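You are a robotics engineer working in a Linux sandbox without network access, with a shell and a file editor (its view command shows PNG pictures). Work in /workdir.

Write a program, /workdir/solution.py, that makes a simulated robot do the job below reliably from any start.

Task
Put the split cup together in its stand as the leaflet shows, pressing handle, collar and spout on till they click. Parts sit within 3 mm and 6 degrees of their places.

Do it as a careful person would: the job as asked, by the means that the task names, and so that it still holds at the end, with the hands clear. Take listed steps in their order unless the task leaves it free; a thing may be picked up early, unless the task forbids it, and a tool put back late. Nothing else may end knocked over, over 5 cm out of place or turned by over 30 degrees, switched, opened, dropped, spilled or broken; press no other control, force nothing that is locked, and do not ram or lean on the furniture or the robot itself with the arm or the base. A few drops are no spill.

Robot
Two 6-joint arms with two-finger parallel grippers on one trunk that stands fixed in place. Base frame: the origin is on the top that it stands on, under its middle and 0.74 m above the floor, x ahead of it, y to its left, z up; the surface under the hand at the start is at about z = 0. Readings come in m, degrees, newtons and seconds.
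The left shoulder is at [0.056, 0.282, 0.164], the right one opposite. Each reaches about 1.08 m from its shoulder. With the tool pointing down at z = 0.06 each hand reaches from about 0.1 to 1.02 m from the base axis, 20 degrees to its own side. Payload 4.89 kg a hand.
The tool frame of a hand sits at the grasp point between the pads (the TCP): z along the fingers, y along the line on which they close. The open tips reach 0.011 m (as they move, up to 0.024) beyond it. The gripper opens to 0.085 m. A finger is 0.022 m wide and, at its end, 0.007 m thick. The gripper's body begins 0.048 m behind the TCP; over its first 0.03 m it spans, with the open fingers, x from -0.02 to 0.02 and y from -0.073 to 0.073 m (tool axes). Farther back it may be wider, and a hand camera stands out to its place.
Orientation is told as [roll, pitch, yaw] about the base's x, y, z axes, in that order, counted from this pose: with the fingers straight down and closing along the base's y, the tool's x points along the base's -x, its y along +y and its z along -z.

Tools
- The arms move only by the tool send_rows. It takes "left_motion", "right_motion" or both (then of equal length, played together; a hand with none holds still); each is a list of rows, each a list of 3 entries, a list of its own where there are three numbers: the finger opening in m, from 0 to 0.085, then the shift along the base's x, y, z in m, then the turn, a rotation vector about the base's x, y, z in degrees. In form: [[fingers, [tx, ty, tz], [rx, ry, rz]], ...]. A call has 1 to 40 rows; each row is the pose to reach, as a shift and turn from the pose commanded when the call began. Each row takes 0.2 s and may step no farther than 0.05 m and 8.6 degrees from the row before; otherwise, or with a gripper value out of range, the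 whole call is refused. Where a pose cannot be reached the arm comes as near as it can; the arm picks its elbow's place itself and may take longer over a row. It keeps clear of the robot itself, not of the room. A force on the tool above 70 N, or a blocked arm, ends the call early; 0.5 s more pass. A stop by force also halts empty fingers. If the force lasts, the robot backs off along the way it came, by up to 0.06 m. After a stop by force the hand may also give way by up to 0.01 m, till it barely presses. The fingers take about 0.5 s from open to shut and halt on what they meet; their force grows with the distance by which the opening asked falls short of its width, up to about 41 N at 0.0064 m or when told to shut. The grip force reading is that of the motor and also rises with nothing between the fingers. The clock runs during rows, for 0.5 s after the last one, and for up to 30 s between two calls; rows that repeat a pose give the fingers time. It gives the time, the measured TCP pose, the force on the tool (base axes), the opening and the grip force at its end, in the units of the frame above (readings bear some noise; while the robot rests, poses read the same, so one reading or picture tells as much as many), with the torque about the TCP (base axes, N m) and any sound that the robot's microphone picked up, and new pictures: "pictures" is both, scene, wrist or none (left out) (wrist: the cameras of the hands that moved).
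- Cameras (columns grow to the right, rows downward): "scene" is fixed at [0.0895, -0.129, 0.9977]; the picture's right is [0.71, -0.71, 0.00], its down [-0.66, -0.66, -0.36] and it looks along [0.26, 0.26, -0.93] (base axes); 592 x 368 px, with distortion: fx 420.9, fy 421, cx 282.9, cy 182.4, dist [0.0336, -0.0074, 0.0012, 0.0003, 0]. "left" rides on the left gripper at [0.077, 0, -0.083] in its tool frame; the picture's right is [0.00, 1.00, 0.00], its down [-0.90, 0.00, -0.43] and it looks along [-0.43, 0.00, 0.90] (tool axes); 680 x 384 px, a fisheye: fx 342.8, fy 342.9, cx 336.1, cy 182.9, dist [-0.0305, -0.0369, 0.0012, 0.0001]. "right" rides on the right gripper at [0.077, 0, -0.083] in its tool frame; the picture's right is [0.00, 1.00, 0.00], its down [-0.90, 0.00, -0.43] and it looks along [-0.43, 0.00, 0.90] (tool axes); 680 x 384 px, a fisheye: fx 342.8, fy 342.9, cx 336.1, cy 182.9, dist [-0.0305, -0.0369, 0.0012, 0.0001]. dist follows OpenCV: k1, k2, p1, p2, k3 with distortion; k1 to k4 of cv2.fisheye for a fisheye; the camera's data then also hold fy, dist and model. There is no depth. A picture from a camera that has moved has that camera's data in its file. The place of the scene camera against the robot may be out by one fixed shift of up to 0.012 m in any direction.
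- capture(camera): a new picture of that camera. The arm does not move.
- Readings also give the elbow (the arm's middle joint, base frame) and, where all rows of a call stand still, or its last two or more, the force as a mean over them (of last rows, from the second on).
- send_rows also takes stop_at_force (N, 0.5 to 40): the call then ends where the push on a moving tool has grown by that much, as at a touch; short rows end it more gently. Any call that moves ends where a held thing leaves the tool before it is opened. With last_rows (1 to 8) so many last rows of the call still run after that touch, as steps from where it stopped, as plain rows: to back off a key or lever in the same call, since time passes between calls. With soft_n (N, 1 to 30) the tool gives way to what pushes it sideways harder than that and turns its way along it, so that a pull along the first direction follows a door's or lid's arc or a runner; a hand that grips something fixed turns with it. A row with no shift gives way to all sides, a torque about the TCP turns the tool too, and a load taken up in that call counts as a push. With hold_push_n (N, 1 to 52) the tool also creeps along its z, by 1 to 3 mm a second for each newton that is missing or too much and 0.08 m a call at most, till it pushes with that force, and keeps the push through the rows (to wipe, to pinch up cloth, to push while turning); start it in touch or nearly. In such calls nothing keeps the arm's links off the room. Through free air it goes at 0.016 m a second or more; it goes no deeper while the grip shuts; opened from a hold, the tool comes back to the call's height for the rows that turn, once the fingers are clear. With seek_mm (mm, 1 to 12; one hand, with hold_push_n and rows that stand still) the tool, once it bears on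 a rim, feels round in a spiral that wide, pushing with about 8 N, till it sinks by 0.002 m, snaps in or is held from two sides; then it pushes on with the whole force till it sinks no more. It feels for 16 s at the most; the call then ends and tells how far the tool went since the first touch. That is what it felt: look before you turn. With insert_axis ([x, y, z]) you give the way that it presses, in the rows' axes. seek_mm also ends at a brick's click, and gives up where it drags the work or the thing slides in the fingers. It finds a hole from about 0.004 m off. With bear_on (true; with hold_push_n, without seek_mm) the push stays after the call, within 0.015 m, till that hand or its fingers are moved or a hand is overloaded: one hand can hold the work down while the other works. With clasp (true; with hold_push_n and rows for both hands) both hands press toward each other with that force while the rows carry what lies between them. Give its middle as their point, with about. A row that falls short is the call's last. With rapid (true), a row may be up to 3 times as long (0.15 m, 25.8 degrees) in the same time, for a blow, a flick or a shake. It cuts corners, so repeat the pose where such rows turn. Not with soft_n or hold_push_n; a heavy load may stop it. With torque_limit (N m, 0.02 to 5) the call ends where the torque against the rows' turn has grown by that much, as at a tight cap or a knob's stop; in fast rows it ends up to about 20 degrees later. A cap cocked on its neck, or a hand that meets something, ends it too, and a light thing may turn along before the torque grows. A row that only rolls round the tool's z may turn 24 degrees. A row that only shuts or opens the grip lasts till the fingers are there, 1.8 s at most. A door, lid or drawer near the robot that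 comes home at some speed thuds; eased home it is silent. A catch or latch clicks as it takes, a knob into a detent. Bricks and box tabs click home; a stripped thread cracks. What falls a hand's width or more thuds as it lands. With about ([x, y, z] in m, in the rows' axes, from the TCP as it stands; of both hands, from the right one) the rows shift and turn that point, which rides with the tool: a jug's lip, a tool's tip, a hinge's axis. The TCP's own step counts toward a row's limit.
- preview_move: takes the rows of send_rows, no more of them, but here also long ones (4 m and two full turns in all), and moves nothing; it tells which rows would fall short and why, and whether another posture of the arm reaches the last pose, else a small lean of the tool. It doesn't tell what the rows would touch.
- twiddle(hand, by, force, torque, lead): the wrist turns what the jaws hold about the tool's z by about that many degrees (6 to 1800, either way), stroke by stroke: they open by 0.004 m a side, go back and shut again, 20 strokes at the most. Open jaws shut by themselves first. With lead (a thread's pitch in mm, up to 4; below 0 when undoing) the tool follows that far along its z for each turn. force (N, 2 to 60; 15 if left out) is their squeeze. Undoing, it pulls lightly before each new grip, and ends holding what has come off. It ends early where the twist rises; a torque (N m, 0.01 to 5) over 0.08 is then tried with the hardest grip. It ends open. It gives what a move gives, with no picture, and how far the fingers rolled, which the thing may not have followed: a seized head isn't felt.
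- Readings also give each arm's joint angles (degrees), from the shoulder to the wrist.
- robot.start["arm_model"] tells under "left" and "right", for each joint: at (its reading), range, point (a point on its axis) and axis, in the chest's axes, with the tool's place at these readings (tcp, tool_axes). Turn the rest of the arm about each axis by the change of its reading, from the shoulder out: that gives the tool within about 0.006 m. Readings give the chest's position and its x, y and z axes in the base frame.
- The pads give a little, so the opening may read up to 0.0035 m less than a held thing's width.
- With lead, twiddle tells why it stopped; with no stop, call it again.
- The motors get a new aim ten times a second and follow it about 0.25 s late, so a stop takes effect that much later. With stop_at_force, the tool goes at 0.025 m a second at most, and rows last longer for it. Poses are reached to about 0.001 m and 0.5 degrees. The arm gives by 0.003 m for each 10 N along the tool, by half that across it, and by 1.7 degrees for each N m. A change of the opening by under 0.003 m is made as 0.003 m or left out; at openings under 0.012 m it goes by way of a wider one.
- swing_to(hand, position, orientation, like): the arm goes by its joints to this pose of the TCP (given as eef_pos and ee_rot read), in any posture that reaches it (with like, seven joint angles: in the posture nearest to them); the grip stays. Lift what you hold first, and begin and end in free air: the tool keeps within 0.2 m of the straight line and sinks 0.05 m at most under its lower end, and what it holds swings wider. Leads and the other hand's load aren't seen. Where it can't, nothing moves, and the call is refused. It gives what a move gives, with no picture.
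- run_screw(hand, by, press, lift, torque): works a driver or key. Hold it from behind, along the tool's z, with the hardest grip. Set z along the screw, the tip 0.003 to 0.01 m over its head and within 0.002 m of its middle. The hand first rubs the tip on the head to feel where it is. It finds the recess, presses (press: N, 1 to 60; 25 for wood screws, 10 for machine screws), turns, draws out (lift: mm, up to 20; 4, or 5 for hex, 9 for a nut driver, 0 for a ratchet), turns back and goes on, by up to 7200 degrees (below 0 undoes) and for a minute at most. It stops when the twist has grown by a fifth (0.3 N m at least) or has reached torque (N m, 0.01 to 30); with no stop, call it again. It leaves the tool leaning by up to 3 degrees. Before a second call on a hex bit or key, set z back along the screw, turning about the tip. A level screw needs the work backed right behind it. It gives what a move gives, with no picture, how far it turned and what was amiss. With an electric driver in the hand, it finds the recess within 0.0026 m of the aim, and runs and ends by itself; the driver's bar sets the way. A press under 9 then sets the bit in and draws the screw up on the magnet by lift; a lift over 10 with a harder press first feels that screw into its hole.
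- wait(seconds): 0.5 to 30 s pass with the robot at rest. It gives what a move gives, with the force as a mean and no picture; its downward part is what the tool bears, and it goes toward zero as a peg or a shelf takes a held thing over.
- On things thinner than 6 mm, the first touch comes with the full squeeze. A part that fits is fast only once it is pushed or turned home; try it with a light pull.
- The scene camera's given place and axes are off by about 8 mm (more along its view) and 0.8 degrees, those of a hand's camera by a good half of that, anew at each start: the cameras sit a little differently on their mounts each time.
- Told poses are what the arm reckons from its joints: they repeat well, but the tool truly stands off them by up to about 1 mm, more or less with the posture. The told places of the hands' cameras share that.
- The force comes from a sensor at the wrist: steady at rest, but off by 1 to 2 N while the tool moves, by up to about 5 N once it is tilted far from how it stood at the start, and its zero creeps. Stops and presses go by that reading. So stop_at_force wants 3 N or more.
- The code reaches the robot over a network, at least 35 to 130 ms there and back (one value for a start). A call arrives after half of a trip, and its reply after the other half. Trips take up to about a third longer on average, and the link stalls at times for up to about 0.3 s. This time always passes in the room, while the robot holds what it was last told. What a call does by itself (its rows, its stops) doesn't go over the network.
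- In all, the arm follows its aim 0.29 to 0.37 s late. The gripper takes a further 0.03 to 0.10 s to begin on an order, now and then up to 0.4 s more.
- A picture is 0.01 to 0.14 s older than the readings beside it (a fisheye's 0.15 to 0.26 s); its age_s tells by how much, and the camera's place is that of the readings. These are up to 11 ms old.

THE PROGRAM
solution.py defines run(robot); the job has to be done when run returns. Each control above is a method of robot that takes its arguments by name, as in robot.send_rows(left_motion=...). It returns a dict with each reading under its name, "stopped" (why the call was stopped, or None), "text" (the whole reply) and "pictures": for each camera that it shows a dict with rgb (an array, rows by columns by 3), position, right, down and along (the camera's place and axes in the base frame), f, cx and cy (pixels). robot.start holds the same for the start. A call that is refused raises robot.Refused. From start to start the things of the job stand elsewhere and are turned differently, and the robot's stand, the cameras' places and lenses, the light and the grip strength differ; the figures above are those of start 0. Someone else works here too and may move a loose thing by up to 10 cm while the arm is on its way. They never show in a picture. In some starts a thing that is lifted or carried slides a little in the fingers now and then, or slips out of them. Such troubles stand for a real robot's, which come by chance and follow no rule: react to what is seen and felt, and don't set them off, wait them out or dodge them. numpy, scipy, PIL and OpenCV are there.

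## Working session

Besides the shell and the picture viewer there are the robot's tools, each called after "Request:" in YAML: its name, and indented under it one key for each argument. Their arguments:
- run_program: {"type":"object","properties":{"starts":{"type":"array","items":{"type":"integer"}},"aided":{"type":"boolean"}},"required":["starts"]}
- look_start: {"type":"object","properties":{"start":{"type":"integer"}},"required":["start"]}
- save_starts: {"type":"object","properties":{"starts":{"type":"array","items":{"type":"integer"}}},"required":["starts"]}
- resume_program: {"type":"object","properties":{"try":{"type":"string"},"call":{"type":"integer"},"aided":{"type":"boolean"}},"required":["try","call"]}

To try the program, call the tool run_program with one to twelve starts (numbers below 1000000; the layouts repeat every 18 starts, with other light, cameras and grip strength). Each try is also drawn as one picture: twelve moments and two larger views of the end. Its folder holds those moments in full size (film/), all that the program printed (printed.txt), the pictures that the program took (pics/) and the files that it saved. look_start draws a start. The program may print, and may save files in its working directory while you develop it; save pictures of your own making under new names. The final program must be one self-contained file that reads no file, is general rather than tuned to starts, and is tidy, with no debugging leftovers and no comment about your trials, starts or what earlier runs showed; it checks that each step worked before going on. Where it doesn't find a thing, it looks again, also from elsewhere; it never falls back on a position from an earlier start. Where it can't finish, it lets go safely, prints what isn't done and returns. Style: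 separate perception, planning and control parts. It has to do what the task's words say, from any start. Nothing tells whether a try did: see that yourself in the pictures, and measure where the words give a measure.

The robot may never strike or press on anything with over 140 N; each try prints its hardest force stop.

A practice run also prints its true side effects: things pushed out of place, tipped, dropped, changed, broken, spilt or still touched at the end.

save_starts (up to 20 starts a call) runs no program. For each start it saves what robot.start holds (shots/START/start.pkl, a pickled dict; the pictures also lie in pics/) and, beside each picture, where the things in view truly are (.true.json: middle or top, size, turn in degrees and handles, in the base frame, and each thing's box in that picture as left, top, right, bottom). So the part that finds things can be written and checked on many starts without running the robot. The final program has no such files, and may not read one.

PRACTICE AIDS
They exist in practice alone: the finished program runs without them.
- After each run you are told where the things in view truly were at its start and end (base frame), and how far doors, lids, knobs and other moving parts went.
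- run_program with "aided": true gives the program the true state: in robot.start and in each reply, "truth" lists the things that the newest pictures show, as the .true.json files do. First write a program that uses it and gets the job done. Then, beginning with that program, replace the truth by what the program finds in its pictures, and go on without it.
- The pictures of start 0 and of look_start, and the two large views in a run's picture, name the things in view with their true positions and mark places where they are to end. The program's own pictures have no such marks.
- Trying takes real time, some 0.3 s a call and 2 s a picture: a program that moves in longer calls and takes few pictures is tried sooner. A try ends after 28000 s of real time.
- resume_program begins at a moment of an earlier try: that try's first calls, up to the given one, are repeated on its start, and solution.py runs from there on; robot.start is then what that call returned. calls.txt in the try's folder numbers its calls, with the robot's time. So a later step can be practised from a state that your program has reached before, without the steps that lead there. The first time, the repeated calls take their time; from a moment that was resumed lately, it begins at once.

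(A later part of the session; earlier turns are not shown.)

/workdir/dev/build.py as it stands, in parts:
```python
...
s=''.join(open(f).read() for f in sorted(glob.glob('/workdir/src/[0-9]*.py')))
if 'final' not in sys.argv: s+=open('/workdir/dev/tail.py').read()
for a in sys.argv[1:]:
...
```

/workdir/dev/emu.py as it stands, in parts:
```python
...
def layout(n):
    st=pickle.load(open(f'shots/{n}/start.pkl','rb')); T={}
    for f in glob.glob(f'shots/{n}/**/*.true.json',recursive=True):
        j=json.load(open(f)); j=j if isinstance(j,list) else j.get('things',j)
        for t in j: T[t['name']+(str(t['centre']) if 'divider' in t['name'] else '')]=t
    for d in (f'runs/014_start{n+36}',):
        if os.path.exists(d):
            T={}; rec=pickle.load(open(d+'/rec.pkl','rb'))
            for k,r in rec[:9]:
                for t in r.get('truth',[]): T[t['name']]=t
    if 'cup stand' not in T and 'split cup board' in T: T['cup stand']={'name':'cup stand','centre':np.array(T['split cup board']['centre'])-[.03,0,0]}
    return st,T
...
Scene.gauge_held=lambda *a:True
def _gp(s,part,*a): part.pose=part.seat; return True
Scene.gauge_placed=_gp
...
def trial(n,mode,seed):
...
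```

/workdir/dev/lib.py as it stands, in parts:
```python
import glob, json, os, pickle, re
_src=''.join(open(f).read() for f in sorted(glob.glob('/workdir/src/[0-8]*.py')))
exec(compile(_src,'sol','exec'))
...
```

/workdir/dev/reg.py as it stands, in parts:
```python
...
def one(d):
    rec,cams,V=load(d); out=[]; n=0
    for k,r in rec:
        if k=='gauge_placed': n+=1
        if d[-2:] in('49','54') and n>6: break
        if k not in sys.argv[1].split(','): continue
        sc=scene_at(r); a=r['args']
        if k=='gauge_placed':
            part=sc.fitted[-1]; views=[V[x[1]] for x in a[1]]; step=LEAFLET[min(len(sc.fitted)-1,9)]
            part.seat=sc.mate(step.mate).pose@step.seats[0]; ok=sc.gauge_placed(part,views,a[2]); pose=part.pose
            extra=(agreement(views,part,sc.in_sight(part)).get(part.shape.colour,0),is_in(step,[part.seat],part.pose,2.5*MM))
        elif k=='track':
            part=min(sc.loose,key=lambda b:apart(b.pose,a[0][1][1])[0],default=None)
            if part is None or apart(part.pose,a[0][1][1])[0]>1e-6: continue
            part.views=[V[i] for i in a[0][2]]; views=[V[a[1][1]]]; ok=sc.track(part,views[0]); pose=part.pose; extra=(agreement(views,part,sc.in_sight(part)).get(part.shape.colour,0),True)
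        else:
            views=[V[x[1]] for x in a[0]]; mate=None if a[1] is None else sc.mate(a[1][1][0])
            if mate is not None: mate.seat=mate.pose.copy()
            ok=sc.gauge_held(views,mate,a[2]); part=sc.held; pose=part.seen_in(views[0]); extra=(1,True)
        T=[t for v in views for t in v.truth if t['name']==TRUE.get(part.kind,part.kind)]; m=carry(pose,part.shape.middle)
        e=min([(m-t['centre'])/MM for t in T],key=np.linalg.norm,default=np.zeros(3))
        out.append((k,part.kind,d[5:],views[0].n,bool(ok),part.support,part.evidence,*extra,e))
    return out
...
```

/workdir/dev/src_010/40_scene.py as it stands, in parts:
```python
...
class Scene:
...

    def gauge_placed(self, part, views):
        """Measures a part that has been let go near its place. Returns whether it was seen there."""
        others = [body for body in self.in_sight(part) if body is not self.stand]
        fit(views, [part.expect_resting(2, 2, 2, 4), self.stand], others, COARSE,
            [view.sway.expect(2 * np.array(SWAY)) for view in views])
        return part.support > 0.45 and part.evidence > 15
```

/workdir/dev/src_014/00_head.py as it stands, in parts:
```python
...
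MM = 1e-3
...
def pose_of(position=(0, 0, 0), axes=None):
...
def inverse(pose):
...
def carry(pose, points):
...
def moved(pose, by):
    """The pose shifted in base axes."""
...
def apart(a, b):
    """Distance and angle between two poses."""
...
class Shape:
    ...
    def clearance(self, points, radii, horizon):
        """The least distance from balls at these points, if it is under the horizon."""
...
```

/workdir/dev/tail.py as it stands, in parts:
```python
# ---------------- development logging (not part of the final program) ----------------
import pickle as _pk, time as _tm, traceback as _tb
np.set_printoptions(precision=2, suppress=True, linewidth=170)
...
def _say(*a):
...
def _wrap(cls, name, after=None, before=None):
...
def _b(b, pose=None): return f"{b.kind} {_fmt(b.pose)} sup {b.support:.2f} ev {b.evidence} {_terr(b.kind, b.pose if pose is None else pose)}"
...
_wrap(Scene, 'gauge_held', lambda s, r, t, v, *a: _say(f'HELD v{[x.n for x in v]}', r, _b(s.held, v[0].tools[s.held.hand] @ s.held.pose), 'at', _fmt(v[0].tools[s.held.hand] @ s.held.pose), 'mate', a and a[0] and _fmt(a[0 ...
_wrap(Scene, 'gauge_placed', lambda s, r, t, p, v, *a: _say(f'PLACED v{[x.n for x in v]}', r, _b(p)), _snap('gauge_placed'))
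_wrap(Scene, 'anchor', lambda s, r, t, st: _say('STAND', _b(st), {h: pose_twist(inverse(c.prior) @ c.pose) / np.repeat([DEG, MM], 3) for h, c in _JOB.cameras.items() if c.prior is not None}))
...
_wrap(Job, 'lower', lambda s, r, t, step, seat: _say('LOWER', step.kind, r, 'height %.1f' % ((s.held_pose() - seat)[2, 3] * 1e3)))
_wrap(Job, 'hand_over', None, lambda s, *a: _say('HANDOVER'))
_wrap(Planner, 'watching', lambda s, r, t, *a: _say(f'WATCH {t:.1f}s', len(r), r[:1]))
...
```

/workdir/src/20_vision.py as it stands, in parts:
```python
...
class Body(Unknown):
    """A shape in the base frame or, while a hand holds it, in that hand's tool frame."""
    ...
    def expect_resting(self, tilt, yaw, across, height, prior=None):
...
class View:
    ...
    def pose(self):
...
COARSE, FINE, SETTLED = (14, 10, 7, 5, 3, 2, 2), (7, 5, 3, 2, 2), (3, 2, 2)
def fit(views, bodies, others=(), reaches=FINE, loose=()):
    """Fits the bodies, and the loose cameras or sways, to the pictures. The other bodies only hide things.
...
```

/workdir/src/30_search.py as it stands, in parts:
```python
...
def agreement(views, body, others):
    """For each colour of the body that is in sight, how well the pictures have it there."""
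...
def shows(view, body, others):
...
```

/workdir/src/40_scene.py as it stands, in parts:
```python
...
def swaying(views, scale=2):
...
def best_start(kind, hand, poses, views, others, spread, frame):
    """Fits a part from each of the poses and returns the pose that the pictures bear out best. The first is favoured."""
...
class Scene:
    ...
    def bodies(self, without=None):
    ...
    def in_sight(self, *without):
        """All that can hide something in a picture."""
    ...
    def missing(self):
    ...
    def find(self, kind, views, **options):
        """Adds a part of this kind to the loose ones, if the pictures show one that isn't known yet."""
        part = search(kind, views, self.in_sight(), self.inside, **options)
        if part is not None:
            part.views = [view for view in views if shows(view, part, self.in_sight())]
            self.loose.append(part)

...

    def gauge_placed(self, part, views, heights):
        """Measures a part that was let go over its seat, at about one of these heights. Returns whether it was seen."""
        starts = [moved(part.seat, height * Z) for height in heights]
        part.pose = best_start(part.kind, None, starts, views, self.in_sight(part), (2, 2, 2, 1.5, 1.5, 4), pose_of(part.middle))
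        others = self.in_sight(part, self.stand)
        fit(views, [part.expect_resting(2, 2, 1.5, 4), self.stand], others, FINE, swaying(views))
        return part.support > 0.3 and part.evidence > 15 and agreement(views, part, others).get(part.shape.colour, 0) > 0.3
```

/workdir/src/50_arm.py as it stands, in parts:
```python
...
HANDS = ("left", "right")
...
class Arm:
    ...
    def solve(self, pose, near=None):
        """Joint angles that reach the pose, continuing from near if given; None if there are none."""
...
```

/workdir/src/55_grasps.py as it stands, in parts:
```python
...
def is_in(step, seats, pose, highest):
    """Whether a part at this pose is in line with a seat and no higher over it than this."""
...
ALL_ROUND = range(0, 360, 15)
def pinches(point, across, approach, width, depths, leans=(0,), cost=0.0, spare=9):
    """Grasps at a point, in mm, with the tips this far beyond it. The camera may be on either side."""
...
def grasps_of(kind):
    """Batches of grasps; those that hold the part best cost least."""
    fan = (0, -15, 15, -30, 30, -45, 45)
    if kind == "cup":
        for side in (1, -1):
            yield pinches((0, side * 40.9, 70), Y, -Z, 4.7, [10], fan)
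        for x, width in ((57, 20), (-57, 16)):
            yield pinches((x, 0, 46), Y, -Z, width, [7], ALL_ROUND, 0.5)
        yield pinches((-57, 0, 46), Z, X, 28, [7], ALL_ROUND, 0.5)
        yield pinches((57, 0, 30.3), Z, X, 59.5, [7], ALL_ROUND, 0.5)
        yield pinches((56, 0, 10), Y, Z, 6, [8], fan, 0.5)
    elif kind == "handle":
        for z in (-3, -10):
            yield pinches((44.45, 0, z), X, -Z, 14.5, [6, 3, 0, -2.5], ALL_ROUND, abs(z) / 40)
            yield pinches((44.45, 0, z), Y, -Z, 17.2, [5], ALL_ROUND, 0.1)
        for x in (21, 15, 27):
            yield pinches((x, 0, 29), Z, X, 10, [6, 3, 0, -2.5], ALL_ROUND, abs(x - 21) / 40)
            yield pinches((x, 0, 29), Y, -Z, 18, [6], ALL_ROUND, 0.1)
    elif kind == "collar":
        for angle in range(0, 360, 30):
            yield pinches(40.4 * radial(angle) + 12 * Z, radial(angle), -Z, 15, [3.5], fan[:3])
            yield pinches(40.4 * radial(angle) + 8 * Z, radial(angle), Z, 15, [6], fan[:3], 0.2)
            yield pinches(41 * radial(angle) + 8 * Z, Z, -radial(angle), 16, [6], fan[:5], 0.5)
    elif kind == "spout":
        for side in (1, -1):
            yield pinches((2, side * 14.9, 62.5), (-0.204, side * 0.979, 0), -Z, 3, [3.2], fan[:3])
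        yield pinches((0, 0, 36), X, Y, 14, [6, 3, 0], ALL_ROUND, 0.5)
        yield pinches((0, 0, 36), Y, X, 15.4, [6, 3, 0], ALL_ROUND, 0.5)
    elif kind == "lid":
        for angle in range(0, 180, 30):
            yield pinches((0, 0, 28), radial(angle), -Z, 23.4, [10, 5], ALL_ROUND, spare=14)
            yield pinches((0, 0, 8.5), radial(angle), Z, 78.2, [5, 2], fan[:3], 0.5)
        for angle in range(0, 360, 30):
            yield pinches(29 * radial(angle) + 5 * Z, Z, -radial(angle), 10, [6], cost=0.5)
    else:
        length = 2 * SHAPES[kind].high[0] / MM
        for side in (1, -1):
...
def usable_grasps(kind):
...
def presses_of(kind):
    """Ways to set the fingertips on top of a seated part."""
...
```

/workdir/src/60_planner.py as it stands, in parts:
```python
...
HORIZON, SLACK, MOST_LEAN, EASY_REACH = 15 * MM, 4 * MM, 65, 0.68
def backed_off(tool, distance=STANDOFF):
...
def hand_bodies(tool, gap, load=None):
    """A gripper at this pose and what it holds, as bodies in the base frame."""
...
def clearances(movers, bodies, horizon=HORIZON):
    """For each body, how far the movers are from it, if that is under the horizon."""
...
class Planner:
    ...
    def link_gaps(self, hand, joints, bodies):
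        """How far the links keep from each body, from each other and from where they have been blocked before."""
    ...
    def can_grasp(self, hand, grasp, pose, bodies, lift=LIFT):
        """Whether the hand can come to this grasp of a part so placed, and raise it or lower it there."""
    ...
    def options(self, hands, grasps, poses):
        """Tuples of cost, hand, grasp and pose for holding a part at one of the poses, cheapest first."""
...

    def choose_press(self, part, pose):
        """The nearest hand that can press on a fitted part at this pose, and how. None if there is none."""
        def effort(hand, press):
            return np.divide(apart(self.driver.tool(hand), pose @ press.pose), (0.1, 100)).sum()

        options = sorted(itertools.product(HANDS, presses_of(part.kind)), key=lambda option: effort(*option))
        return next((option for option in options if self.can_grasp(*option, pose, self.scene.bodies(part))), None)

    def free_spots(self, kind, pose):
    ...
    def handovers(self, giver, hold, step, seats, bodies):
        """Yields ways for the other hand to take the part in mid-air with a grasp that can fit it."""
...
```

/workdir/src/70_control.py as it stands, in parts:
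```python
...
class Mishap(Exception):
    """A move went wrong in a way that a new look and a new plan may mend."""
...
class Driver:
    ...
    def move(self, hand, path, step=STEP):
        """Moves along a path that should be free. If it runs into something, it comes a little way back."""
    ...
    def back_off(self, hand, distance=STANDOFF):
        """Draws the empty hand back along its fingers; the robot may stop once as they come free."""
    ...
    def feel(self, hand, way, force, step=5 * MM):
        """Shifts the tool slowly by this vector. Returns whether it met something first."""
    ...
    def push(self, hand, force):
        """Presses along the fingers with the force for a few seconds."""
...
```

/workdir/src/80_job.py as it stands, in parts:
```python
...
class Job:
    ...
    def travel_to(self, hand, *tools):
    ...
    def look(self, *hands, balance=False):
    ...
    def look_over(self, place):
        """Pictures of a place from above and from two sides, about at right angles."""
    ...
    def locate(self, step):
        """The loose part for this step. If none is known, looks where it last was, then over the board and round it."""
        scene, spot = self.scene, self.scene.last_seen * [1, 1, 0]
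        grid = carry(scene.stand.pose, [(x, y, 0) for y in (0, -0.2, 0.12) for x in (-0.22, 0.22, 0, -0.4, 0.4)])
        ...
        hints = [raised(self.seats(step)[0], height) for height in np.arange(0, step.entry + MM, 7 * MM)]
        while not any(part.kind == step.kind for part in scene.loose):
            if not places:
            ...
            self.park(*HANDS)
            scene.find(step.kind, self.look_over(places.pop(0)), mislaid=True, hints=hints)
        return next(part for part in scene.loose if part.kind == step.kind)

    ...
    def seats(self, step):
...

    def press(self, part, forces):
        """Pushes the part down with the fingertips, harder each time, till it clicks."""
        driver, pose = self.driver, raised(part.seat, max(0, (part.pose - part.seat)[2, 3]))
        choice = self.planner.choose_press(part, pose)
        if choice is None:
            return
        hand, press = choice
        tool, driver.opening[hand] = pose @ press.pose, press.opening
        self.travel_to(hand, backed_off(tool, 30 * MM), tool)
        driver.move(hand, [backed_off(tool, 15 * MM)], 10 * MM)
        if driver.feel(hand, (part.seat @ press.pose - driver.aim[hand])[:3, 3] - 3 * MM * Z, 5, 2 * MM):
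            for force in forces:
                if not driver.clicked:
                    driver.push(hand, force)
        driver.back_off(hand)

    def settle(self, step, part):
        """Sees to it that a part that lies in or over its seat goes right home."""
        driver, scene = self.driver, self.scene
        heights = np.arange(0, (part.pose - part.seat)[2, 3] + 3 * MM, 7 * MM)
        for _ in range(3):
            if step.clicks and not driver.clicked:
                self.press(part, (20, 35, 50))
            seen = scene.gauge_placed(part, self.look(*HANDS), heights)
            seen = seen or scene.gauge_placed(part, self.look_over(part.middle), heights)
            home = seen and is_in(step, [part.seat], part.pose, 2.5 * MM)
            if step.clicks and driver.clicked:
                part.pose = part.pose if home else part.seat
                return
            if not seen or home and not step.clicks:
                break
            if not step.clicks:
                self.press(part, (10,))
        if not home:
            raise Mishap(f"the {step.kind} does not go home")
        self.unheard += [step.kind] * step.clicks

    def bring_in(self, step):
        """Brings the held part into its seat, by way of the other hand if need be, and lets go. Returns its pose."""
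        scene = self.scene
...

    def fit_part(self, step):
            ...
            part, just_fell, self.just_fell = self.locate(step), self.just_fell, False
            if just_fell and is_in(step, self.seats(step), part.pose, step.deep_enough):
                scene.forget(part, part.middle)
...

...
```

```bash
cd /workdir && cat > dev/pk.py <<'E'
# why can't a dropped part be picked: python3 dev/pk.py MODE seeds
import sys; A=sys.argv[1:]; sys.argv=sys.argv[:1]
exec(open('/workdir/dev/emu.py').read())
import builtins
ATTEMPTS=3
_w=Planner.ways_to_pick
def w(P,part,step,seats):
    n=0
    for x in _w(P,part,step,seats): n+=1; yield x
    if getattr(P,'said',0): return
    P.said=1; bodies=P.scene.bodies(part); picks=P.options(HANDS,usable_grasps(part.kind),[part.pose]); C=Counter()
    for _,h,g,_ in picks:
        tool=part.pose@g.pose; j=P.arms[h].solve(tool)
        if j is None: C[h,'reach']+=1; continue
        c=clearances(hand_bodies(tool,g.opening),bodies)
        if c.min()<1.2*MM: C[h,'hand-'+bodies[c.argmin()].kind]+=1; continue
        if P.link_gaps(h,j,bodies).min()<SLACK: C[h,'link']+=1; continue
        if not P.can_grasp(h,g,part.pose,bodies): C[h,'path']+=1; continue
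        C[h,'ok']+=1
        if C[h,'ok']<=3: C[h,'HO']+=bool(next(P.handovers(h,g,step,seats,bodies),None))
    builtins.print('   ways',n,dict(C),file=sys.stderr)
Planner.ways_to_pick=w
for n in map(int,A[1:]): trial(n%18,A[0],n)
E
export OMP_NUM_THREADS=1; python3 dev/pk.py drop 2 5 8 20 24 25 26 28 > /tmp/a.txt 2>&1 & python3 dev/pk.py drop 32 40 45 46 52 54 58 63 66 70 > /tmp/b.txt 2>&1; wait; cat /tmp/a.txt /tmp/b.txt | cut -c1-200; grep divider /tmp/drop.txt | grep " ok " | cut -c1-150
```

```text
   ways 0 {('right', 'hand-board'): 4, ('right', 'ok'): 4, ('right', 'HO'): 0, ('right', 'reach'): 4, ('left', 'hand-board'): 6, ('left', 'ok'): 6, ('left', 'HO'): 0}
2 L2 FAILED the short divider could not be fitted 32s short divider fell at [ 0.283 -0.296  0.011] up [0. 1. 0.] {'there is no way to take the short divider.': 3} 
   ways 0 {('left', 'ok'): 6, ('left', 'HO'): 0, ('left', 'hand-stand'): 4, ('left', 'hand-cup'): 2, ('right', 'ok'): 6, ('right', 'HO'): 0, ('right', 'hand-stand'): 4, ('right', 'hand-cup'): 2}
5 L5 FAILED the medium divider could not be fitted 35s medium divider fell at [0.265 0.192 0.011] up [0. 1. 0.] {'there is no way to take the medium divider.': 3} 
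   ways 0 {('left', 'hand-stand'): 6, ('left', 'ok'): 6, ('left', 'HO'): 0, ('right', 'hand-stand'): 6, ('right', 'ok'): 6, ('right', 'HO'): 0}
8 L8 FAILED the medium divider could not be fitted 35s medium divider fell at [0.225 0.105 0.011] up [ 0. -1.  0.] {'there is no way to take the medium divider.': 3} 
   ways 0 {('right', 'hand-board'): 3, ('right', 'ok'): 6, ('right', 'HO'): 0, ('right', 'reach'): 3, ('left', 'ok'): 6, ('left', 'HO'): 0, ('left', 'hand-board'): 6}
20 L2 FAILED the short divider could not be fitted 39s short divider fell at [ 0.318 -0.265  0.011] up [ 0. -1.  0.] {'there is no way to take the short divider.': 3} 
   ways 0 {('left', 'hand-board'): 21, ('right', 'hand-board'): 21, ('left', 'hand-room'): 3, ('right', 'hand-room'): 3}
24 L6 FAILED the spout could not be fitted 10s spout fell at [0.407 0.351 0.019] up [ 0.22 -0.96  0.19] {'there is no way to take the spout.': 2} 
   ways 0 {('right', 'reach'): 12, ('left', 'hand-board'): 2, ('left', 'path'): 7, ('left', 'reach'): 3}
25 L7 FAILED the long divider could not be fitted 4s long divider fell at [ 0.168 -0.237  0.011] up [0. 1. 0.] {'there is no way to take the long divider.': 2} 
   ways 0 {('right', 'ok'): 3, ('right', 'HO'): 0, ('right', 'hand-board'): 6, ('right', 'reach'): 3, ('left', 'hand-board'): 6, ('left', 'ok'): 6, ('left', 'HO'): 0}
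26 L8 FAILED the short divider could not be fitted 36s short divider fell at [ 0.377 -0.293  0.011] up [ 0. -1.  0.] {'there is no way to take the short divider.': 3} 
   ways 0 {('left', 'hand-stand'): 6, ('left', 'ok'): 6, ('left', 'HO'): 0, ('right', 'hand-stand'): 6, ('right', 'ok'): 6, ('right', 'HO'): 0}
28 L10 FAILED the medium divider could not be fitted 49s medium divider fell at [0.228 0.052 0.011] up [0. 1. 0.] {'there is no way to take the medium divider.': 3} 
   ways 0 {('right', 'hand-board'): 4, ('right', 'ok'): 4, ('right', 'HO'): 0, ('right', 'reach'): 4, ('left', 'hand-board'): 6, ('left', 'ok'): 6, ('left', 'HO'): 0}
32 L14 FAILED the short divider could not be fitted 33s short divider fell at [ 0.278 -0.288  0.011] up [0. 1. 0.] {'there is no way to take the short divider.': 3} 
   ways 0 {('right', 'hand-medium divider'): 3, ('right', 'hand-board'): 2, ('right', 'hand-cup'): 3, ('right', 'ok'): 2, ('right', 'HO'): 0, ('right', 'hand-stand'): 2, ('left', 'hand-cup'): 3, ('lef
40 L4 FAILED the long divider could not be fitted 14s long divider fell at [ 0.28  -0.077  0.011] up [ 0. -1.  0.] {'there is no way to take the long divider.': 2} 
   ways 0 {('right', 'hand-board'): 10, ('right', 'ok'): 2, ('right', 'HO'): 0, ('left', 'hand-board'): 10, ('left', 'ok'): 2, ('left', 'HO'): 0}
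45 L9 FAILED the short divider could not be fitted 16s short divider fell at [ 0.365 -0.362  0.011] up [ 0. -1.  0.] {'there is no way to take the short divider.': 3} 
   ways 0 {('right', 'hand-board'): 6, ('right', 'ok'): 6, ('right', 'HO'): 0, ('left', 'hand-board'): 6, ('left', 'path'): 3, ('left', 'ok'): 3, ('left', 'HO'): 0}
46 L10 FAILED the long divider could not be fitted 18s long divider fell at [ 0.23  -0.194  0.011] up [ 0. -1.  0.] {'there is no way to take the long divider.': 2} 
   ways 0 {('right', 'reach'): 12, ('left', 'hand-board'): 2, ('left', 'path'): 5, ('left', 'ok'): 2, ('left', 'HO'): 0, ('left', 'reach'): 3}
52 L16 FAILED the short divider could not be fitted 12s short divider fell at [ 0.219 -0.304  0.011] up [0. 1. 0.] {'there is no way to take the short divider.': 3} 
   ways 0 {('left', 'hand-board'): 13, ('left', 'reach'): 9, ('right', 'hand-board'): 10, ('left', 'hand-room'): 2, ('right', 'reach'): 14}
54 L0 FAILED the spout could not be fitted 9s spout fell at [0.431 0.375 0.019] up [ 0.22 -0.96  0.19] {'there is no way to take the spout.': 2} {'HO-han': 1}
   ways 0 {('right', 'hand-stand'): 6, ('left', 'hand-stand'): 6, ('right', 'ok'): 5, ('right', 'HO'): 0, ('left', 'ok'): 5, ('left', 'HO'): 0, ('right', 'hand-mast'): 1, ('left', 'hand-mast'): 1}
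58 L4 FAILED the long divider could not be fitted 24s long divider fell at [ 0.181 -0.011  0.011] up [ 0. -1.  0.] {'there is no way to take the long divider.': 2} 
   ways 0 {('right', 'hand-collar'): 17, ('left', 'hand-collar'): 17, ('right', 'hand-stand'): 36, ('left', 'hand-stand'): 34, ('left', 'hand-spout'): 10, ('left', 'hand-board'): 8, ('left', 'hand-cup
63 L9 FAILED the lid could not be fitted 15s lid fell at [ 0.233 -0.006  0.029] up [ 0.41  0.46 -0.79] {'there is no way to take the lid.': 2} {'HO-han': 1}
   ways 0 {('left', 'hand-stand'): 6, ('left', 'ok'): 4, ('left', 'HO'): 0, ('left', 'hand-handle'): 2, ('right', 'ok'): 4, ('right', 'HO'): 0, ('right', 'hand-handle'): 2, ('right', 'hand-stand'): 6}
66 L12 FAILED the short divider could not be fitted 39s short divider fell at [0.304 0.133 0.011] up [0. 1. 0.] {'there is no way to take the short divider.': 3} 
   ways 0 {('left', 'ok'): 4, ('left', 'HO'): 0, ('left', 'hand-stand'): 2, ('left', 'hand-collar'): 4, ('left', 'hand-board'): 2, ('right', 'hand-collar'): 4, ('right', 'ok'): 4, ('right', 'HO'): 0, 
70 L16 FAILED the medium divider could not be fitted 36s medium divider fell at [0.417 0.146 0.011] up [ 0. -1.  0.] {'there is no way to take the medium divider.': 3} 
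0 L0 ok 17s short divider fell at [ 0.278 -0.284  0.011] up [0. 1. 0.]  {'HO-sho': 1, 'HO-han': 1}
3 L3 ok 23s short divider fell at [ 0.273 -0.293  0.011] up [ 0. -1.  0.]  {'HO-sho': 1}
4 L4 ok 22s medium divider fell at [ 0.288 -0.073  0.011] up [0. 1. 0.]  {'HO-med': 1, 'HO-han': 1}
7 L7 ok 21s short divider fell at [0.226 0.084 0.011] up [ 0. -1.  0.]  {'HO-sho': 1}
10 L10 ok 17s medium divider fell at [ 0.371 -0.117  0.011] up [0. 1. 0.]  {'HO-med': 1}
12 L12 ok 12s medium divider fell at [ 0.357 -0.118  0.011] up [0. 1. 0.]  {'HO-med': 1}
16 L16 ok 15s long divider fell at [ 0.183 -0.097  0.011] up [0. 1. 0.]  {'HO-lon': 1, 'HO-han': 1}
17 L17 ok 16s medium divider fell at [ 0.336 -0.138  0.011] up [0. 1. 0.]  {'HO-med': 1}
18 L0 ok 18s short divider fell at [0.454 0.14  0.011] up [ 0. -1.  0.]  {'HO-sho': 1, 'HO-han': 1}
19 L1 ok 16s long divider fell at [0.235 0.131 0.011] up [0. 1. 0.]  {'HO-lon': 1, 'HO-han': 1}
22 L4 ok 24s medium divider fell at [ 0.364 -0.084  0.011] up [ 0. -1.  0.]  {'HO-med': 1, 'HO-han': 1}
29 L11 ok 13s short divider fell at [ 0.238 -0.307  0.011] up [0. 1. 0.]  {'HO-sho': 1}
39 L3 ok 23s short divider fell at [ 0.294 -0.374  0.011] up [0. 1. 0.]  {'HO-sho': 1}
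41 L5 ok 12s medium divider fell at [ 0.33  -0.064  0.011] up [ 0. -1.  0.]  {'HO-med': 1}
43 L7 ok 15s long divider fell at [ 0.265 -0.3    0.011] up [ 0. -1.  0.]  {'HO-lon': 1}
44 L8 ok 14s medium divider fell at [ 0.342 -0.202  0.011] up [ 0. -1.  0.]  {'HO-med': 1}
50 L14 ok 13s medium divider fell at [0.337 0.14  0.011] up [0. 1. 0.]  {'HO-med': 1, 'HO-han': 1}
53 L17 ok 16s medium divider fell at [ 0.394 -0.129  0.011] up [0. 1. 0.]  {'HO-med': 1}
55 L1 ok 10s short divider fell at [0.45  0.153 0.011] up [0. 1. 0.]  {'HO-sho': 1, 'HO-han': 1}
59 L5 ok 15s medium divider fell at [0.169 0.028 0.011] up [0. 1. 0.]  {'HO-med': 1}
64 L10 ok 9s long divider fell at [ 0.248 -0.134  0.011] up [0. 1. 0.]  {'HO-lon': 1}
71 L17 ok 15s short divider fell at [ 0.371 -0.347  0.011] up [ 0. -1.  0.]  {'HO-sho': 1}
```

```bash
cd /workdir && for r in runs/019_start4[247] runs/019_start5[0-3]; do echo == $r; grep -E "stop_at_force': 5|hold_push_n|LOWER (han|col|spo|lid|cup)" $r/log.txt | sed -E "s/  #[0-9]+ t=[0-9.]+ //; s/stopped in row.*TOUCH/TOUCH/" | cut -c1-150; done | head -70
```

```text
== runs/019_start42
LOWER cup True height -0.1
LOWER handle True height 0.9
r n=14 g=0 d=[ -0.1   0.  -18.7] r=0 {'stop_at_force': 5} -> [343.8   1.3 118.2] F [0.2, 0.7, 1.3] gap 0.0/39.5 TOUCH
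r n=15 g=0 d=[0. 0. 0.] r=0 {'hold_push_n': 20} -> [343.7   1.3 116.6] F [-1.6, -1.9, 19.9] gap 0.0/38.9 heard: snap
LOWER collar True height 1.1
l n=14 g=72 d=[  0.    0.1 -19.1] r=0 {'stop_at_force': 5} -> [343.4  60.9 127.9] F [0.6, 0.3, 0.8] gap 72.3/0.2 TOUCH
l n=15 g=72 d=[0. 0. 0.] r=0 {'hold_push_n': 20} -> [344.2  61.3 126.9] F [-3.2, 3.3, 19.1] gap 71.3/9.6 heard: snap
LOWER spout True height 0.7
l n=14 g=21 d=[  0.   -0.1 -18.7] r=0 {'stop_at_force': 5} -> [344.3 113.3 151.8] F [0.3, 0.3, 1.4] gap 20.8/0.0 TOUCH
l n=15 g=21 d=[0. 0. 0.] r=0 {'hold_push_n': 20} -> [344.6 113.6 150.7] F [-1.6, 4.1, 21.4] gap 21.1/1.8 
l n=15 g=21 d=[0. 0. 0.] r=0 {'hold_push_n': 35} -> [345.  114.1 149.1] F [-4.7, 8.4, 35.2] gap 22.1/5.4 heard: snap
LOWER lid True height 0.2
== runs/019_start44
LOWER cup True height 0.3
LOWER handle True height 1.2
r n=14 g=0 d=[  0.2  -0.  -19.2] r=0 {'stop_at_force': 5} -> [343.5   0.1 118.1] F [0.1, 0.0, 1.2] gap 0.0/34.9 TOUCH
r n=15 g=0 d=[0. 0. 0.] r=0 {'hold_push_n': 20} -> [344.    0.4 116.7] F [-3.5, -3.2, 18.6] gap 0.0/34.1 heard: snap
LOWER collar True height 1.2
l n=14 g=72 d=[  0.    0.2 -19.1] r=0 {'stop_at_force': 5} -> [343.2  59.4 127.7] F [0.6, -0.2, 1.2] gap 72.4/0.0 TOUCH
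l n=15 g=72 d=[0. 0. 0.] r=0 {'hold_push_n': 20} -> [343.3  59.2 126.6] F [-4.7, -1.0, 20.5] gap 71.2/8.6 heard: snap
LOWER spout True height 0.9
l n=14 g=21 d=[  0.    0.  -18.9] r=0 {'stop_at_force': 5} -> [344.3 112.8 151.4] F [0.4, 0.1, 0.7] gap 20.7/0.2 TOUCH
l n=15 g=21 d=[0. 0. 0.] r=0 {'hold_push_n': 20} -> [345.2 112.8 150.4] F [-1.6, 3.9, 21.0] gap 21.3/1.5 
l n=15 g=21 d=[0. 0. 0.] r=0 {'hold_push_n': 35} -> [345.3 113.7 148.9] F [-3.9, 6.0, 34.4] gap 18.9/7.4 heard: snap
LOWER lid True height 0.1
== runs/019_start47
LOWER cup True height 0.3
l n=3 g=0 d=[0. 0. 0.] r=0 {'hold_push_n': 8, 'seek_mm': 3, 'insert_axis': [0, 0, -1]} -> [314.8 -40.8  77.9] F [0.8, 0.5, 2.6] gap 14.8/39.8 the left
LOWER handle True height 7.3
l n=17 g=0 d=[ -0.   -0.  -24.2] r=0 {'stop_at_force': 5} -> [294.2  -0.1 117.8] F [-0.5, 1.1, 1.4] gap 0.0/29.9 TOUCH
l n=15 g=0 d=[0. 0. 0.] r=0 {'hold_push_n': 20} -> [294.5  -0.7 117.3] F [-2.7, 2.1, 20.8] gap 0.0/30.4 
l n=15 g=0 d=[0. 0. 0.] r=0 {'hold_push_n': 35} -> [294.6  -1.3 116.2] F [-5.6, 3.0, 35.4] gap 0.0/29.9 heard: snap
LOWER collar True height 1.4
l n=14 g=72 d=[  0.1  -0.1 -19.3] r=0 {'stop_at_force': 5} -> [293.3  59.5 127.8] F [-0.4, 0.5, 1.4] gap 72.0/0.0 TOUCH
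l n=15 g=72 d=[0. 0. 0.] r=0 {'hold_push_n': 20} -> [293.2  59.3 128. ] F [-0.1, 1.3, 19.1] gap 70.4/8.4 
l n=15 g=72 d=[0. 0. 0.] r=0 {'hold_push_n': 35} -> [293.8  59.8 125.7] F [-2.3, 4.1, 35.0] gap 74.0/16.7 heard: snap
LOWER spout True height 0.7
l n=14 g=21 d=[ -0.   -0.  -18.6] r=0 {'stop_at_force': 5} -> [293.3 112.3 151.1] F [0.2, 0.4, 3.1] gap 20.8/0.3 TOUCH
l n=15 g=21 d=[0. 0. 0.] r=0 {'hold_push_n': 20} -> [293.5 112.8 149.3] F [-1.0, 4.8, 19.5] gap 21.2/1.2 heard: snap
LOWER lid True height 0.3
== runs/019_start50
LOWER cup True height -0.1
l n=3 g=0 d=[0. 0. 0.] r=0 {'hold_push_n': 8, 'seek_mm': 3, 'insert_axis': [0, 0, -1]} -> [364.6 -92.2  74.4] F [-3.6, 3.8, 10.9] gap 14.8/46.1 the le
LOWER handle True height 0.3
l n=14 g=0 d=[  0.    0.1 -18. ] r=0 {'stop_at_force': 5} -> [343.9 -50.9 118.2] F [-0.6, -0.6, 1.2] gap 0.0/37.9 head pan, tilt: [-7.6, 60.2] | TOUCH
l n=15 g=0 d=[0. 0. 0.] r=0 {'hold_push_n': 20} -> [344.1 -51.5 116.8] F [-4.0, 0.0, 19.8] gap 0.0/36.9 head pan, tilt: [-7.6, 60.2] | heard: snap HEA
LOWER collar True height 1.3
l n=14 g=72 d=[  0.    0.1 -19.2] r=0 {'stop_at_force': 5} -> [343.3   9.7 127.8] F [-0.8, 0.3, 1.9] gap 72.6/0.0 head pan, tilt: [-7.6, 60.2] | TOUCH
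l n=15 g=72 d=[0. 0. 0.] r=0 {'hold_push_n': 20} -> [343.3   9.3 126.8] F [-4.7, 0.3, 20.8] gap 71.1/7.7 head pan, tilt: [-7.6, 60.2] | heard: snap HE
LOWER spout True height 0.9
l n=14 g=21 d=[  0.2   0.2 -18.8] r=0 {'stop_at_force': 5} -> [343.8  62.  151.7] F [-0.7, 0.1, 1.7] gap 20.9/0.4 head pan, tilt: [-7.6, 60.2] | TOUCH
l n=15 g=21 d=[0. 0. 0.] r=0 {'hold_push_n': 20} -> [344.2  62.7 150.6] F [-1.7, 3.0, 18.5] gap 21.3/0.6 head pan, tilt: [-7.6, 60.2]
l n=15 g=21 d=[0. 0. 0.] r=0 {'hold_push_n': 35} -> [344.4  62.8 149.1] F [-3.6, 6.7, 34.3] gap 22.0/4.2 head pan, tilt: [-7.6, 60.2] | heard: snap HE
LOWER lid True height -0.2
== runs/019_start51
LOWER cup True height 0.0
r n=3 g=0 d=[0. 0. 0.] r=0 {'hold_push_n': 8, 'seek_mm': 3, 'insert_axis': [0, 0, -1]} -> [295.2 -27.9 105.8] F [-9.3, 2.4, 6.4] gap 18.0/44.3 the rig
LOWER handle True height 0.5
r n=14 g=0 d=[ -0.    0.1 -18.1] r=0 {'stop_at_force': 5} -> [292.9  -0.1 118.1] F [-0.3, -0.1, 1.1] gap 0.0/33.8 TOUCH
r n=15 g=0 d=[0. 0. 0.] r=0 {'hold_push_n': 20} -> [293.4   0.2 117.9] F [-3.2, -3.3, 18.7] gap 0.0/34.3 
r n=15 g=0 d=[0. 0. 0.] r=0 {'hold_push_n': 35} -> [293.2   0.2 116.7] F [-6.0, -6.9, 34.4] gap 0.0/33.8 heard: snap
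LOWER collar True height 0.5
l n=14 g=72 d=[ -0.1  -0.2 -18.5] r=0 {'stop_at_force': 5} -> [294.1  60.6 127.8] F [-0.3, 0.1, 0.9] gap 72.0/0.1 TOUCH
l n=15 g=72 d=[0. 0. 0.] r=0 {'hold_push_n': 20} -> [294.   60.6 126.7] F [-1.3, 4.7, 19.0] gap 71.5/9.4 heard: snap
l n=3 g=0 d=[0. 0. 0.] r=0 {'hold_push_n': 8, 'seek_mm': 3, 'insert_axis': [0, 0, -1]} -> [308.7 114.7 143.6] F [-0.3, -0.5, 1.5] gap 2.9/38.3 the lef
LOWER spout True height 0.7
l n=14 g=21 d=[  0.2  -0.1 -18.7] r=0 {'stop_at_force': 5} -> [294.1 112.1 151.4] F [-0.8, 0.0, 1.5] gap 20.9/0.1 TOUCH
l n=15 g=21 d=[0. 0. 0.] r=0 {'hold_push_n': 20} -> [294.3 112.1 150.2] F [-1.7, 3.2, 20.0] gap 21.1/0.8 
l n=15 g=21 d=[0. 0. 0.] r=0 {'hold_push_n': 35} -> [295.  113.4 149. ] F [-4.1, 6.6, 35.4] gap 21.6/3.0 heard: snap
```

```bash
cd /workdir && python3 - <<'E'
def sub(p,a,b):
    p='/workdir/src/'+p; s=open(p).read(); assert s.count(a)==1,(p,a,s.count(a)); open(p,'w').write(s.replace(a,b))
s=open('/workdir/src/80_job.py').read()
a=s.index('    def press(self'); b=s.index('    def bring_in(self')
s=s[:a]+'''    def press(self, part, forces):
        """Pushes the part down with the fingertips, harder each time, till it clicks. Returns whether it is felt home."""
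        driver, choice = self.driver, self.planner.choose_press(part)
        if choice is None:
            return False
        hand, press = choice
        tool, home, driver.opening[hand] = part.pose @ press.pose, part.seat @ press.pose, press.opening
        self.travel_to(hand, backed_off(tool, 30 * MM), tool)
        driver.move(hand, [backed_off(tool, 15 * MM)], 10 * MM)
        met = driver.feel(hand, (home - driver.aim[hand])[:3, 3] - 3 * MM * Z, 5, 2 * MM)
        for force in forces:
            if met and not driver.clicked:
                driver.push(hand, force)
        height = (driver.tool(hand) - home)[2, 3]
        driver.back_off(hand)
        return met and height < 2 * MM

    def seen_home(self, step, part):
        """Looks, if need be from more sides, whether a part that was let go sits in its seat."""
        scene = self.scene
        found = scene.gauge_placed(part, self.look(*HANDS)) or scene.gauge_placed(part, self.look_over(part.middle))
        home = found is not None and is_in(step, [part.seat], found.pose, 2.5 * MM)
        part.pose = found.pose if home else part.pose
        return home

    def settle(self, step, part):
        """Sees to it that a part that lies in or over its seat goes right home: by ear, by sight or else by touch."""
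        for _ in range(2):
            if step.clicks and not self.driver.clicked:
                self.press(part, (20, 35, 50))
        if not self.seen_home(step, part):
            if not (step.clicks and self.driver.clicked or self.press(part, (10,))):
                raise Mishap(f"the {step.kind} does not go home")
            part.pose = part.seat
        if step.clicks and not self.driver.clicked:
            self.unheard.append(step.kind)

'''+s[b:]
open('/workdir/src/80_job.py','w').write(s)
sub('80_job.py','''        """The loose part for this step. If none is known, looks where it last was, then over the board and round it."""''',
'''        """The loose part for this step. If one is missing, looks where it last was, then over the board and round it."""''')
sub('80_job.py',"while not any(part.kind == step.kind for part in scene.loose):","while step.kind in scene.missing():")
sub('80_job.py',"return next(part for part in scene.loose if part.kind == step.kind)","return [part for part in scene.loose if part.kind == step.kind][-1]")
sub('80_job.py',"if just_fell and is_in(step, self.seats(step), part.pose, step.deep_enough):","if is_in(step, self.seats(step), part.pose, step.deep_enough if just_fell else 2.5 * MM):")
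sub('60_planner.py','''    def choose_press(self, part, pose):
        """The nearest hand that can press on a fitted part at this pose, and how. None if there is none."""
        def effort(hand, press):
            return np.divide(apart(self.driver.tool(hand), pose @ press.pose), (0.1, 100)).sum()

        options = sorted(itertools.product(HANDS, presses_of(part.kind)), key=lambda option: effort(*option))
        return next((option for option in options if self.can_grasp(*option, pose, self.scene.bodies(part))), None)
''','''    def choose_press(self, part):
        """The nearest hand that can press on a fitted part, and how. None if there is none."""
        def effort(hand, press):
            return np.divide(apart(self.driver.tool(hand), part.pose @ press.pose), (0.1, 100)).sum()

        options = sorted(itertools.product(HANDS, presses_of(part.kind)), key=lambda option: effort(*option))
        return next((option for option in options if self.can_grasp(*option, part.seat, self.scene.bodies(part))), None)
''')
s=open('/workdir/src/40_scene.py').read()
a=s.index('    def gauge_placed')
s=s[:a]+'''    def gauge_placed(self, part, views):
        """A part that was let go over its seat, as the pictures show it there or on the way down; None if they don't."""
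        others = self.in_sight(part)
        starts = [moved(part.seat, height * Z) for height in np.arange(0, (part.pose - part.seat)[2, 3] + 3 * MM, 7 * MM)]
        found = Body(part.kind, best_start(part.kind, None, starts, views, others, (2, 2, 2, 1.5, 1.5, 4), pose_of(part.middle)))
        fit(views, [found.expect_resting(2, 2, 1.5, 4), self.stand], self.in_sight(part, self.stand), FINE, swaying(views))
        seen = found.support > 0.25 and found.evidence > 15 and agreement(views, found, others).get(part.shape.colour, 0) > 0.4
        return found if seen else None
'''
open('/workdir/src/40_scene.py','w').write(s)
sub('40_scene.py','''            part.views = [view for view in views if shows(view, part, self.in_sight())]
''','''            corners = carry(part.pose, part.shape.corners)
            sunk = min(body.shape.clearance(carry(inverse(body.pose), corners), np.zeros(len(corners)), 0)
                       for body in self.fixtures)
            part.pose = moved(part.pose, -sunk * Z)
            part.views = [view for view in views if shows(view, part, self.in_sight())]
''')
sub('55_grasps.py','''        for side in (1, -1):
            yield pinches((0, 0, 37.5 + side * 29.5), Y, -side * Z, 3, [8], fan)
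            yield pinches((side * (length / 2 - 8), 0, 37.5), Y, -side * X, 3, [8], fan, 0.3)
            for across, width in ((X, length), (Z, 75)):
                for aside in (0, 15, -15):
                    yield pinches(37.5 * Z + aside * np.cross(across, Y), across, side * Y, width, [2.2],
                                  cost=0.5 + abs(aside) / 100, spare=14)
''','''        for side, aside in itertools.product((1, -1), (0, 15, -15)):
            yield pinches((aside, 0, 37.5 + side * 29.5), Y, -side * Z, 3, [8], fan, abs(aside) / 30)
            yield pinches((side * (length / 2 - 8), 0, 37.5 + aside), Y, -side * X, 3, [8], fan, 0.3 + abs(aside) / 30)
            for across, width in ((X, length), (Z, 75)):
                yield pinches(37.5 * Z + aside * np.cross(across, Y), across, side * Y, width, [2.2],
                              cost=0.5 + abs(aside) / 100, spare=14)
''')
sub('55_grasps.py','''            yield pinches((2, side * 14.9, 62.5), (-0.204, side * 0.979, 0), -Z, 3, [3.2], fan[:3])
''','''            yield pinches((2, side * 14.9, 62.5), (-0.204, side * 0.979, 0), -Z, 3, [3.2], fan[:3])
            yield pinches((-19, side * 6, 60.4), Z, -side * Y, 10.5, [5, 2], fan, 0.7)
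''')
sub('55_grasps.py','''        yield pinches((0, 0, 36), X, Y, 14, [6, 3, 0], ALL_ROUND, 0.5)
        yield pinches((0, 0, 36), Y, X, 15.4, [6, 3, 0], ALL_ROUND, 0.5)
''','''        for across, approach, width in ((X, Y, 14), (Y, X, 15.4)):
            yield pinches((0, 0, 36), across, approach, width, [6, 3, 0], ALL_ROUND, 0.5)
            yield pinches((0, 0, 10), across, approach, 9, [4, 1], ALL_ROUND, 0.8)
''')
# dev hooks
p='/workdir/dev/tail.py'; s=open(p).read()
s=s.replace("_say(f'PLACED v{[x.n for x in v]}', r, _b(p))","_say(f'PLACED v{[x.n for x in v]}', r is not None, r and _b(r))")
s=s.replace("_wrap(Job, 'hand_over'","_wrap(Job, 'press', lambda s, r, t, p, f: _say('PRESS', p.kind, f, r))\n_wrap(Job, 'hand_over'")
s=s.replace("import pickle as _pk,","import warnings; warnings.simplefilter('ignore', UserWarning)\nimport pickle as _pk,")
open(p,'w').write(s)
p='/workdir/dev/emu.py'; s=open(p).read()
s=s.replace("def _gp(s,part,*a): part.pose=part.seat; return True","def _gp(s,part,*a): return Body(part.kind,part.seat)")
s=s.replace("for d in (f'runs/014_start{n+36}',):\n        if os.path.exists(d):","for d in (f'runs/014_start{n+36}',f'runs/019_start{n+36}' if n>12 else 'x'):\n        if os.path.exists(d):")
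open(p,'w').write(s)
p='/workdir/dev/reg.py'; s=open(p).read()
s=s.replace("ok=sc.gauge_placed(part,views,a[2]); pose=part.pose","f=sc.gauge_placed(part,views); ok=f is not None; old=part; f=f or part; f.seat=part.seat; part=f; pose=part.pose")
s=s.replace("extra=(agreement(views,part,sc.in_sight(part)).get(part.shape.colour,0),is_in","extra=(agreement(views,part,sc.in_sight(old)).get(part.shape.colour,0),is_in")
open(p,'w').write(s)
E
export OMP_NUM_THREADS=1; python3 dev/pk.py drop 2 5 8 20 24 25 26 28 13 > /tmp/a.txt 2>&1 & (python3 dev/pk.py drop 32 40 45 46 52 54 58 63 66 70 15; python3 dev/pk.py move 12) > /tmp/b.txt 2>&1; wait; cat /tmp/a.txt /tmp/b.txt | cut -c1-330
```

```text
   ways 3 {('left', 'reach'): 83, ('left', 'hand-board'): 57, ('left', 'link'): 3, ('left', 'ok'): 1, ('left', 'HO'): 0, ('right', 'hand-board'): 98, ('right', 'path'): 14, ('right', 'ok'): 12, ('right', 'HO'): 0, ('left', 'hand-room'): 8, ('right', 'link'): 6, ('right', 'reach'): 14, ('right', 'hand-room'): 8}
2 L2 FAILED the handle could not be fitted 82s short divider fell at [ 0.393 -0.376  0.011] up [0. 1. 0.] {'there is no way to take the handle.': 3} {'HO-sho': 1}
5 L5 ok 20s medium divider fell at [0.265 0.192 0.011] up [0. 1. 0.]  {'HO-med': 1}
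8 L8 ok 18s medium divider fell at [0.225 0.105 0.011] up [ 0. -1.  0.]  {'HO-med': 1}
   ways 3 {('left', 'reach'): 83, ('left', 'hand-board'): 57, ('left', 'link'): 3, ('left', 'ok'): 1, ('left', 'HO'): 0, ('right', 'hand-board'): 98, ('right', 'path'): 14, ('right', 'ok'): 12, ('right', 'HO'): 0, ('left', 'hand-room'): 8, ('right', 'link'): 6, ('right', 'reach'): 14, ('right', 'hand-room'): 8}
20 L2 FAILED the handle could not be fitted 81s short divider fell at [ 0.474 -0.318  0.011] up [ 0. -1.  0.] {'there is no way to take the handle.': 3} {'HO-sho': 1}
24 L6 ok 22s spout fell at [0.407 0.351 0.019] up [ 0.22 -0.96  0.19]  {'HO-spo': 1}
   ways 0 {('right', 'reach'): 12, ('left', 'hand-board'): 2, ('left', 'path'): 7, ('left', 'reach'): 3}
25 L7 FAILED the long divider could not be fitted 6s long divider fell at [ 0.168 -0.237  0.011] up [0. 1. 0.] {'there is no way to take the long divider.': 2} 
26 L8 ok 24s short divider fell at [ 0.467 -0.293  0.011] up [ 0. -1.  0.]  {'HO-sho': 1}
28 L10 ok 14s medium divider fell at [0.228 0.052 0.011] up [0. 1. 0.]  {'HO-med': 1}
   ways 0 {('right', 'hand-stand'): 6, ('right', 'ok'): 6, ('right', 'HO'): 0, ('left', 'ok'): 6, ('left', 'HO'): 0, ('left', 'hand-stand'): 6}
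13 L13 FAILED the short divider could not be fitted 99s short divider fell at [ 0.345 -0.06   0.011] up [ 0. -1.  0.] {'there is no way to take the short divider.': 2} 
32 L14 ok 20s short divider fell at [ 0.406 -0.379  0.011] up [0. 1. 0.]  {'HO-sho': 1, 'HO-han': 1}
40 L4 ok 26s long divider fell at [ 0.28  -0.077  0.011] up [ 0. -1.  0.]  {'HO-lon': 1, 'HO-han': 1}
   ways 0 {('right', 'hand-board'): 6, ('right', 'ok'): 6, ('right', 'HO'): 0, ('left', 'ok'): 6, ('left', 'HO'): 0, ('left', 'hand-board'): 6}
45 L9 FAILED the short divider could not be fitted 95s short divider fell at [ 0.455 -0.362  0.011] up [ 0. -1.  0.] {'there is no way to take the short divider.': 2} 
46 L10 ok 18s long divider fell at [ 0.23  -0.194  0.011] up [ 0. -1.  0.]  {'HO-lon': 1}
52 L16 ok 30s short divider fell at [ 0.423 -0.275  0.011] up [0. 1. 0.]  {'HO-sho': 1, 'HO-han': 1}
   ways 0 {('left', 'hand-board'): 23, ('left', 'reach'): 20, ('right', 'hand-board'): 22, ('left', 'hand-room'): 5, ('right', 'reach'): 26}
54 L0 FAILED the spout could not be fitted 13s spout fell at [0.431 0.375 0.019] up [ 0.22 -0.96  0.19] {'there is no way to take the spout.': 2} {'HO-han': 1}
58 L4 ok 33s long divider fell at [ 0.181 -0.011  0.011] up [ 0. -1.  0.]  {'HO-lon': 1, 'HO-han': 1}
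   ways 0 {('right', 'hand-collar'): 17, ('left', 'hand-collar'): 17, ('right', 'hand-stand'): 36, ('left', 'hand-stand'): 34, ('left', 'hand-spout'): 10, ('left', 'hand-board'): 8, ('left', 'hand-cup'): 3, ('right', 'hand-cup'): 3, ('right', 'hand-spout'): 10, ('right', 'hand-board'): 8, ('right', 'reach'): 4, ('left', 'reach')
63 L9 FAILED the lid could not be fitted 16s lid fell at [ 0.233 -0.006  0.029] up [ 0.41  0.46 -0.79] {'there is no way to take the lid.': 2} {'HO-han': 1}
   ways 0 {('left', 'hand-stand'): 6, ('left', 'ok'): 4, ('left', 'HO'): 0, ('left', 'hand-handle'): 2, ('right', 'ok'): 4, ('right', 'HO'): 0, ('right', 'hand-handle'): 2, ('right', 'hand-stand'): 6}
66 L12 FAILED the short divider could not be fitted 64s short divider fell at [0.304 0.133 0.011] up [0. 1. 0.] {'there is no way to take the short divider.': 2} 
70 L16 ok 21s medium divider fell at [0.417 0.146 0.011] up [ 0. -1.  0.]  {'HO-med': 1, 'HO-han': 1}
   ways 0 {('left', 'reach'): 142, ('left', 'link'): 2, ('right', 'path'): 52, ('left', 'hand-board'): 8, ('right', 'hand-board'): 24, ('right', 'link'): 28, ('right', 'reach'): 48}
15 L15 FAILED the handle could not be fitted 19s short divider fell at [0.369 0.178 0.011] up [ 0. -1.  0.] {'there is no way to take the handle.': 3} {'HO-sho': 1}
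   ways 0 {('left', 'hand-board'): 26, ('left', 'hand-spout'): 32, ('left', 'path'): 8, ('left', 'reach'): 4, ('left', 'hand-room'): 2, ('right', 'hand-spout'): 30, ('right', 'hand-board'): 25, ('right', 'path'): 9, ('right', 'hand-room'): 2, ('right', 'reach'): 6}
12 L12 FAILED the collar could not be fitted 16s collar moved to [0.461 0.296 0.017] {'there is no way to take the collar.': 2} 
```

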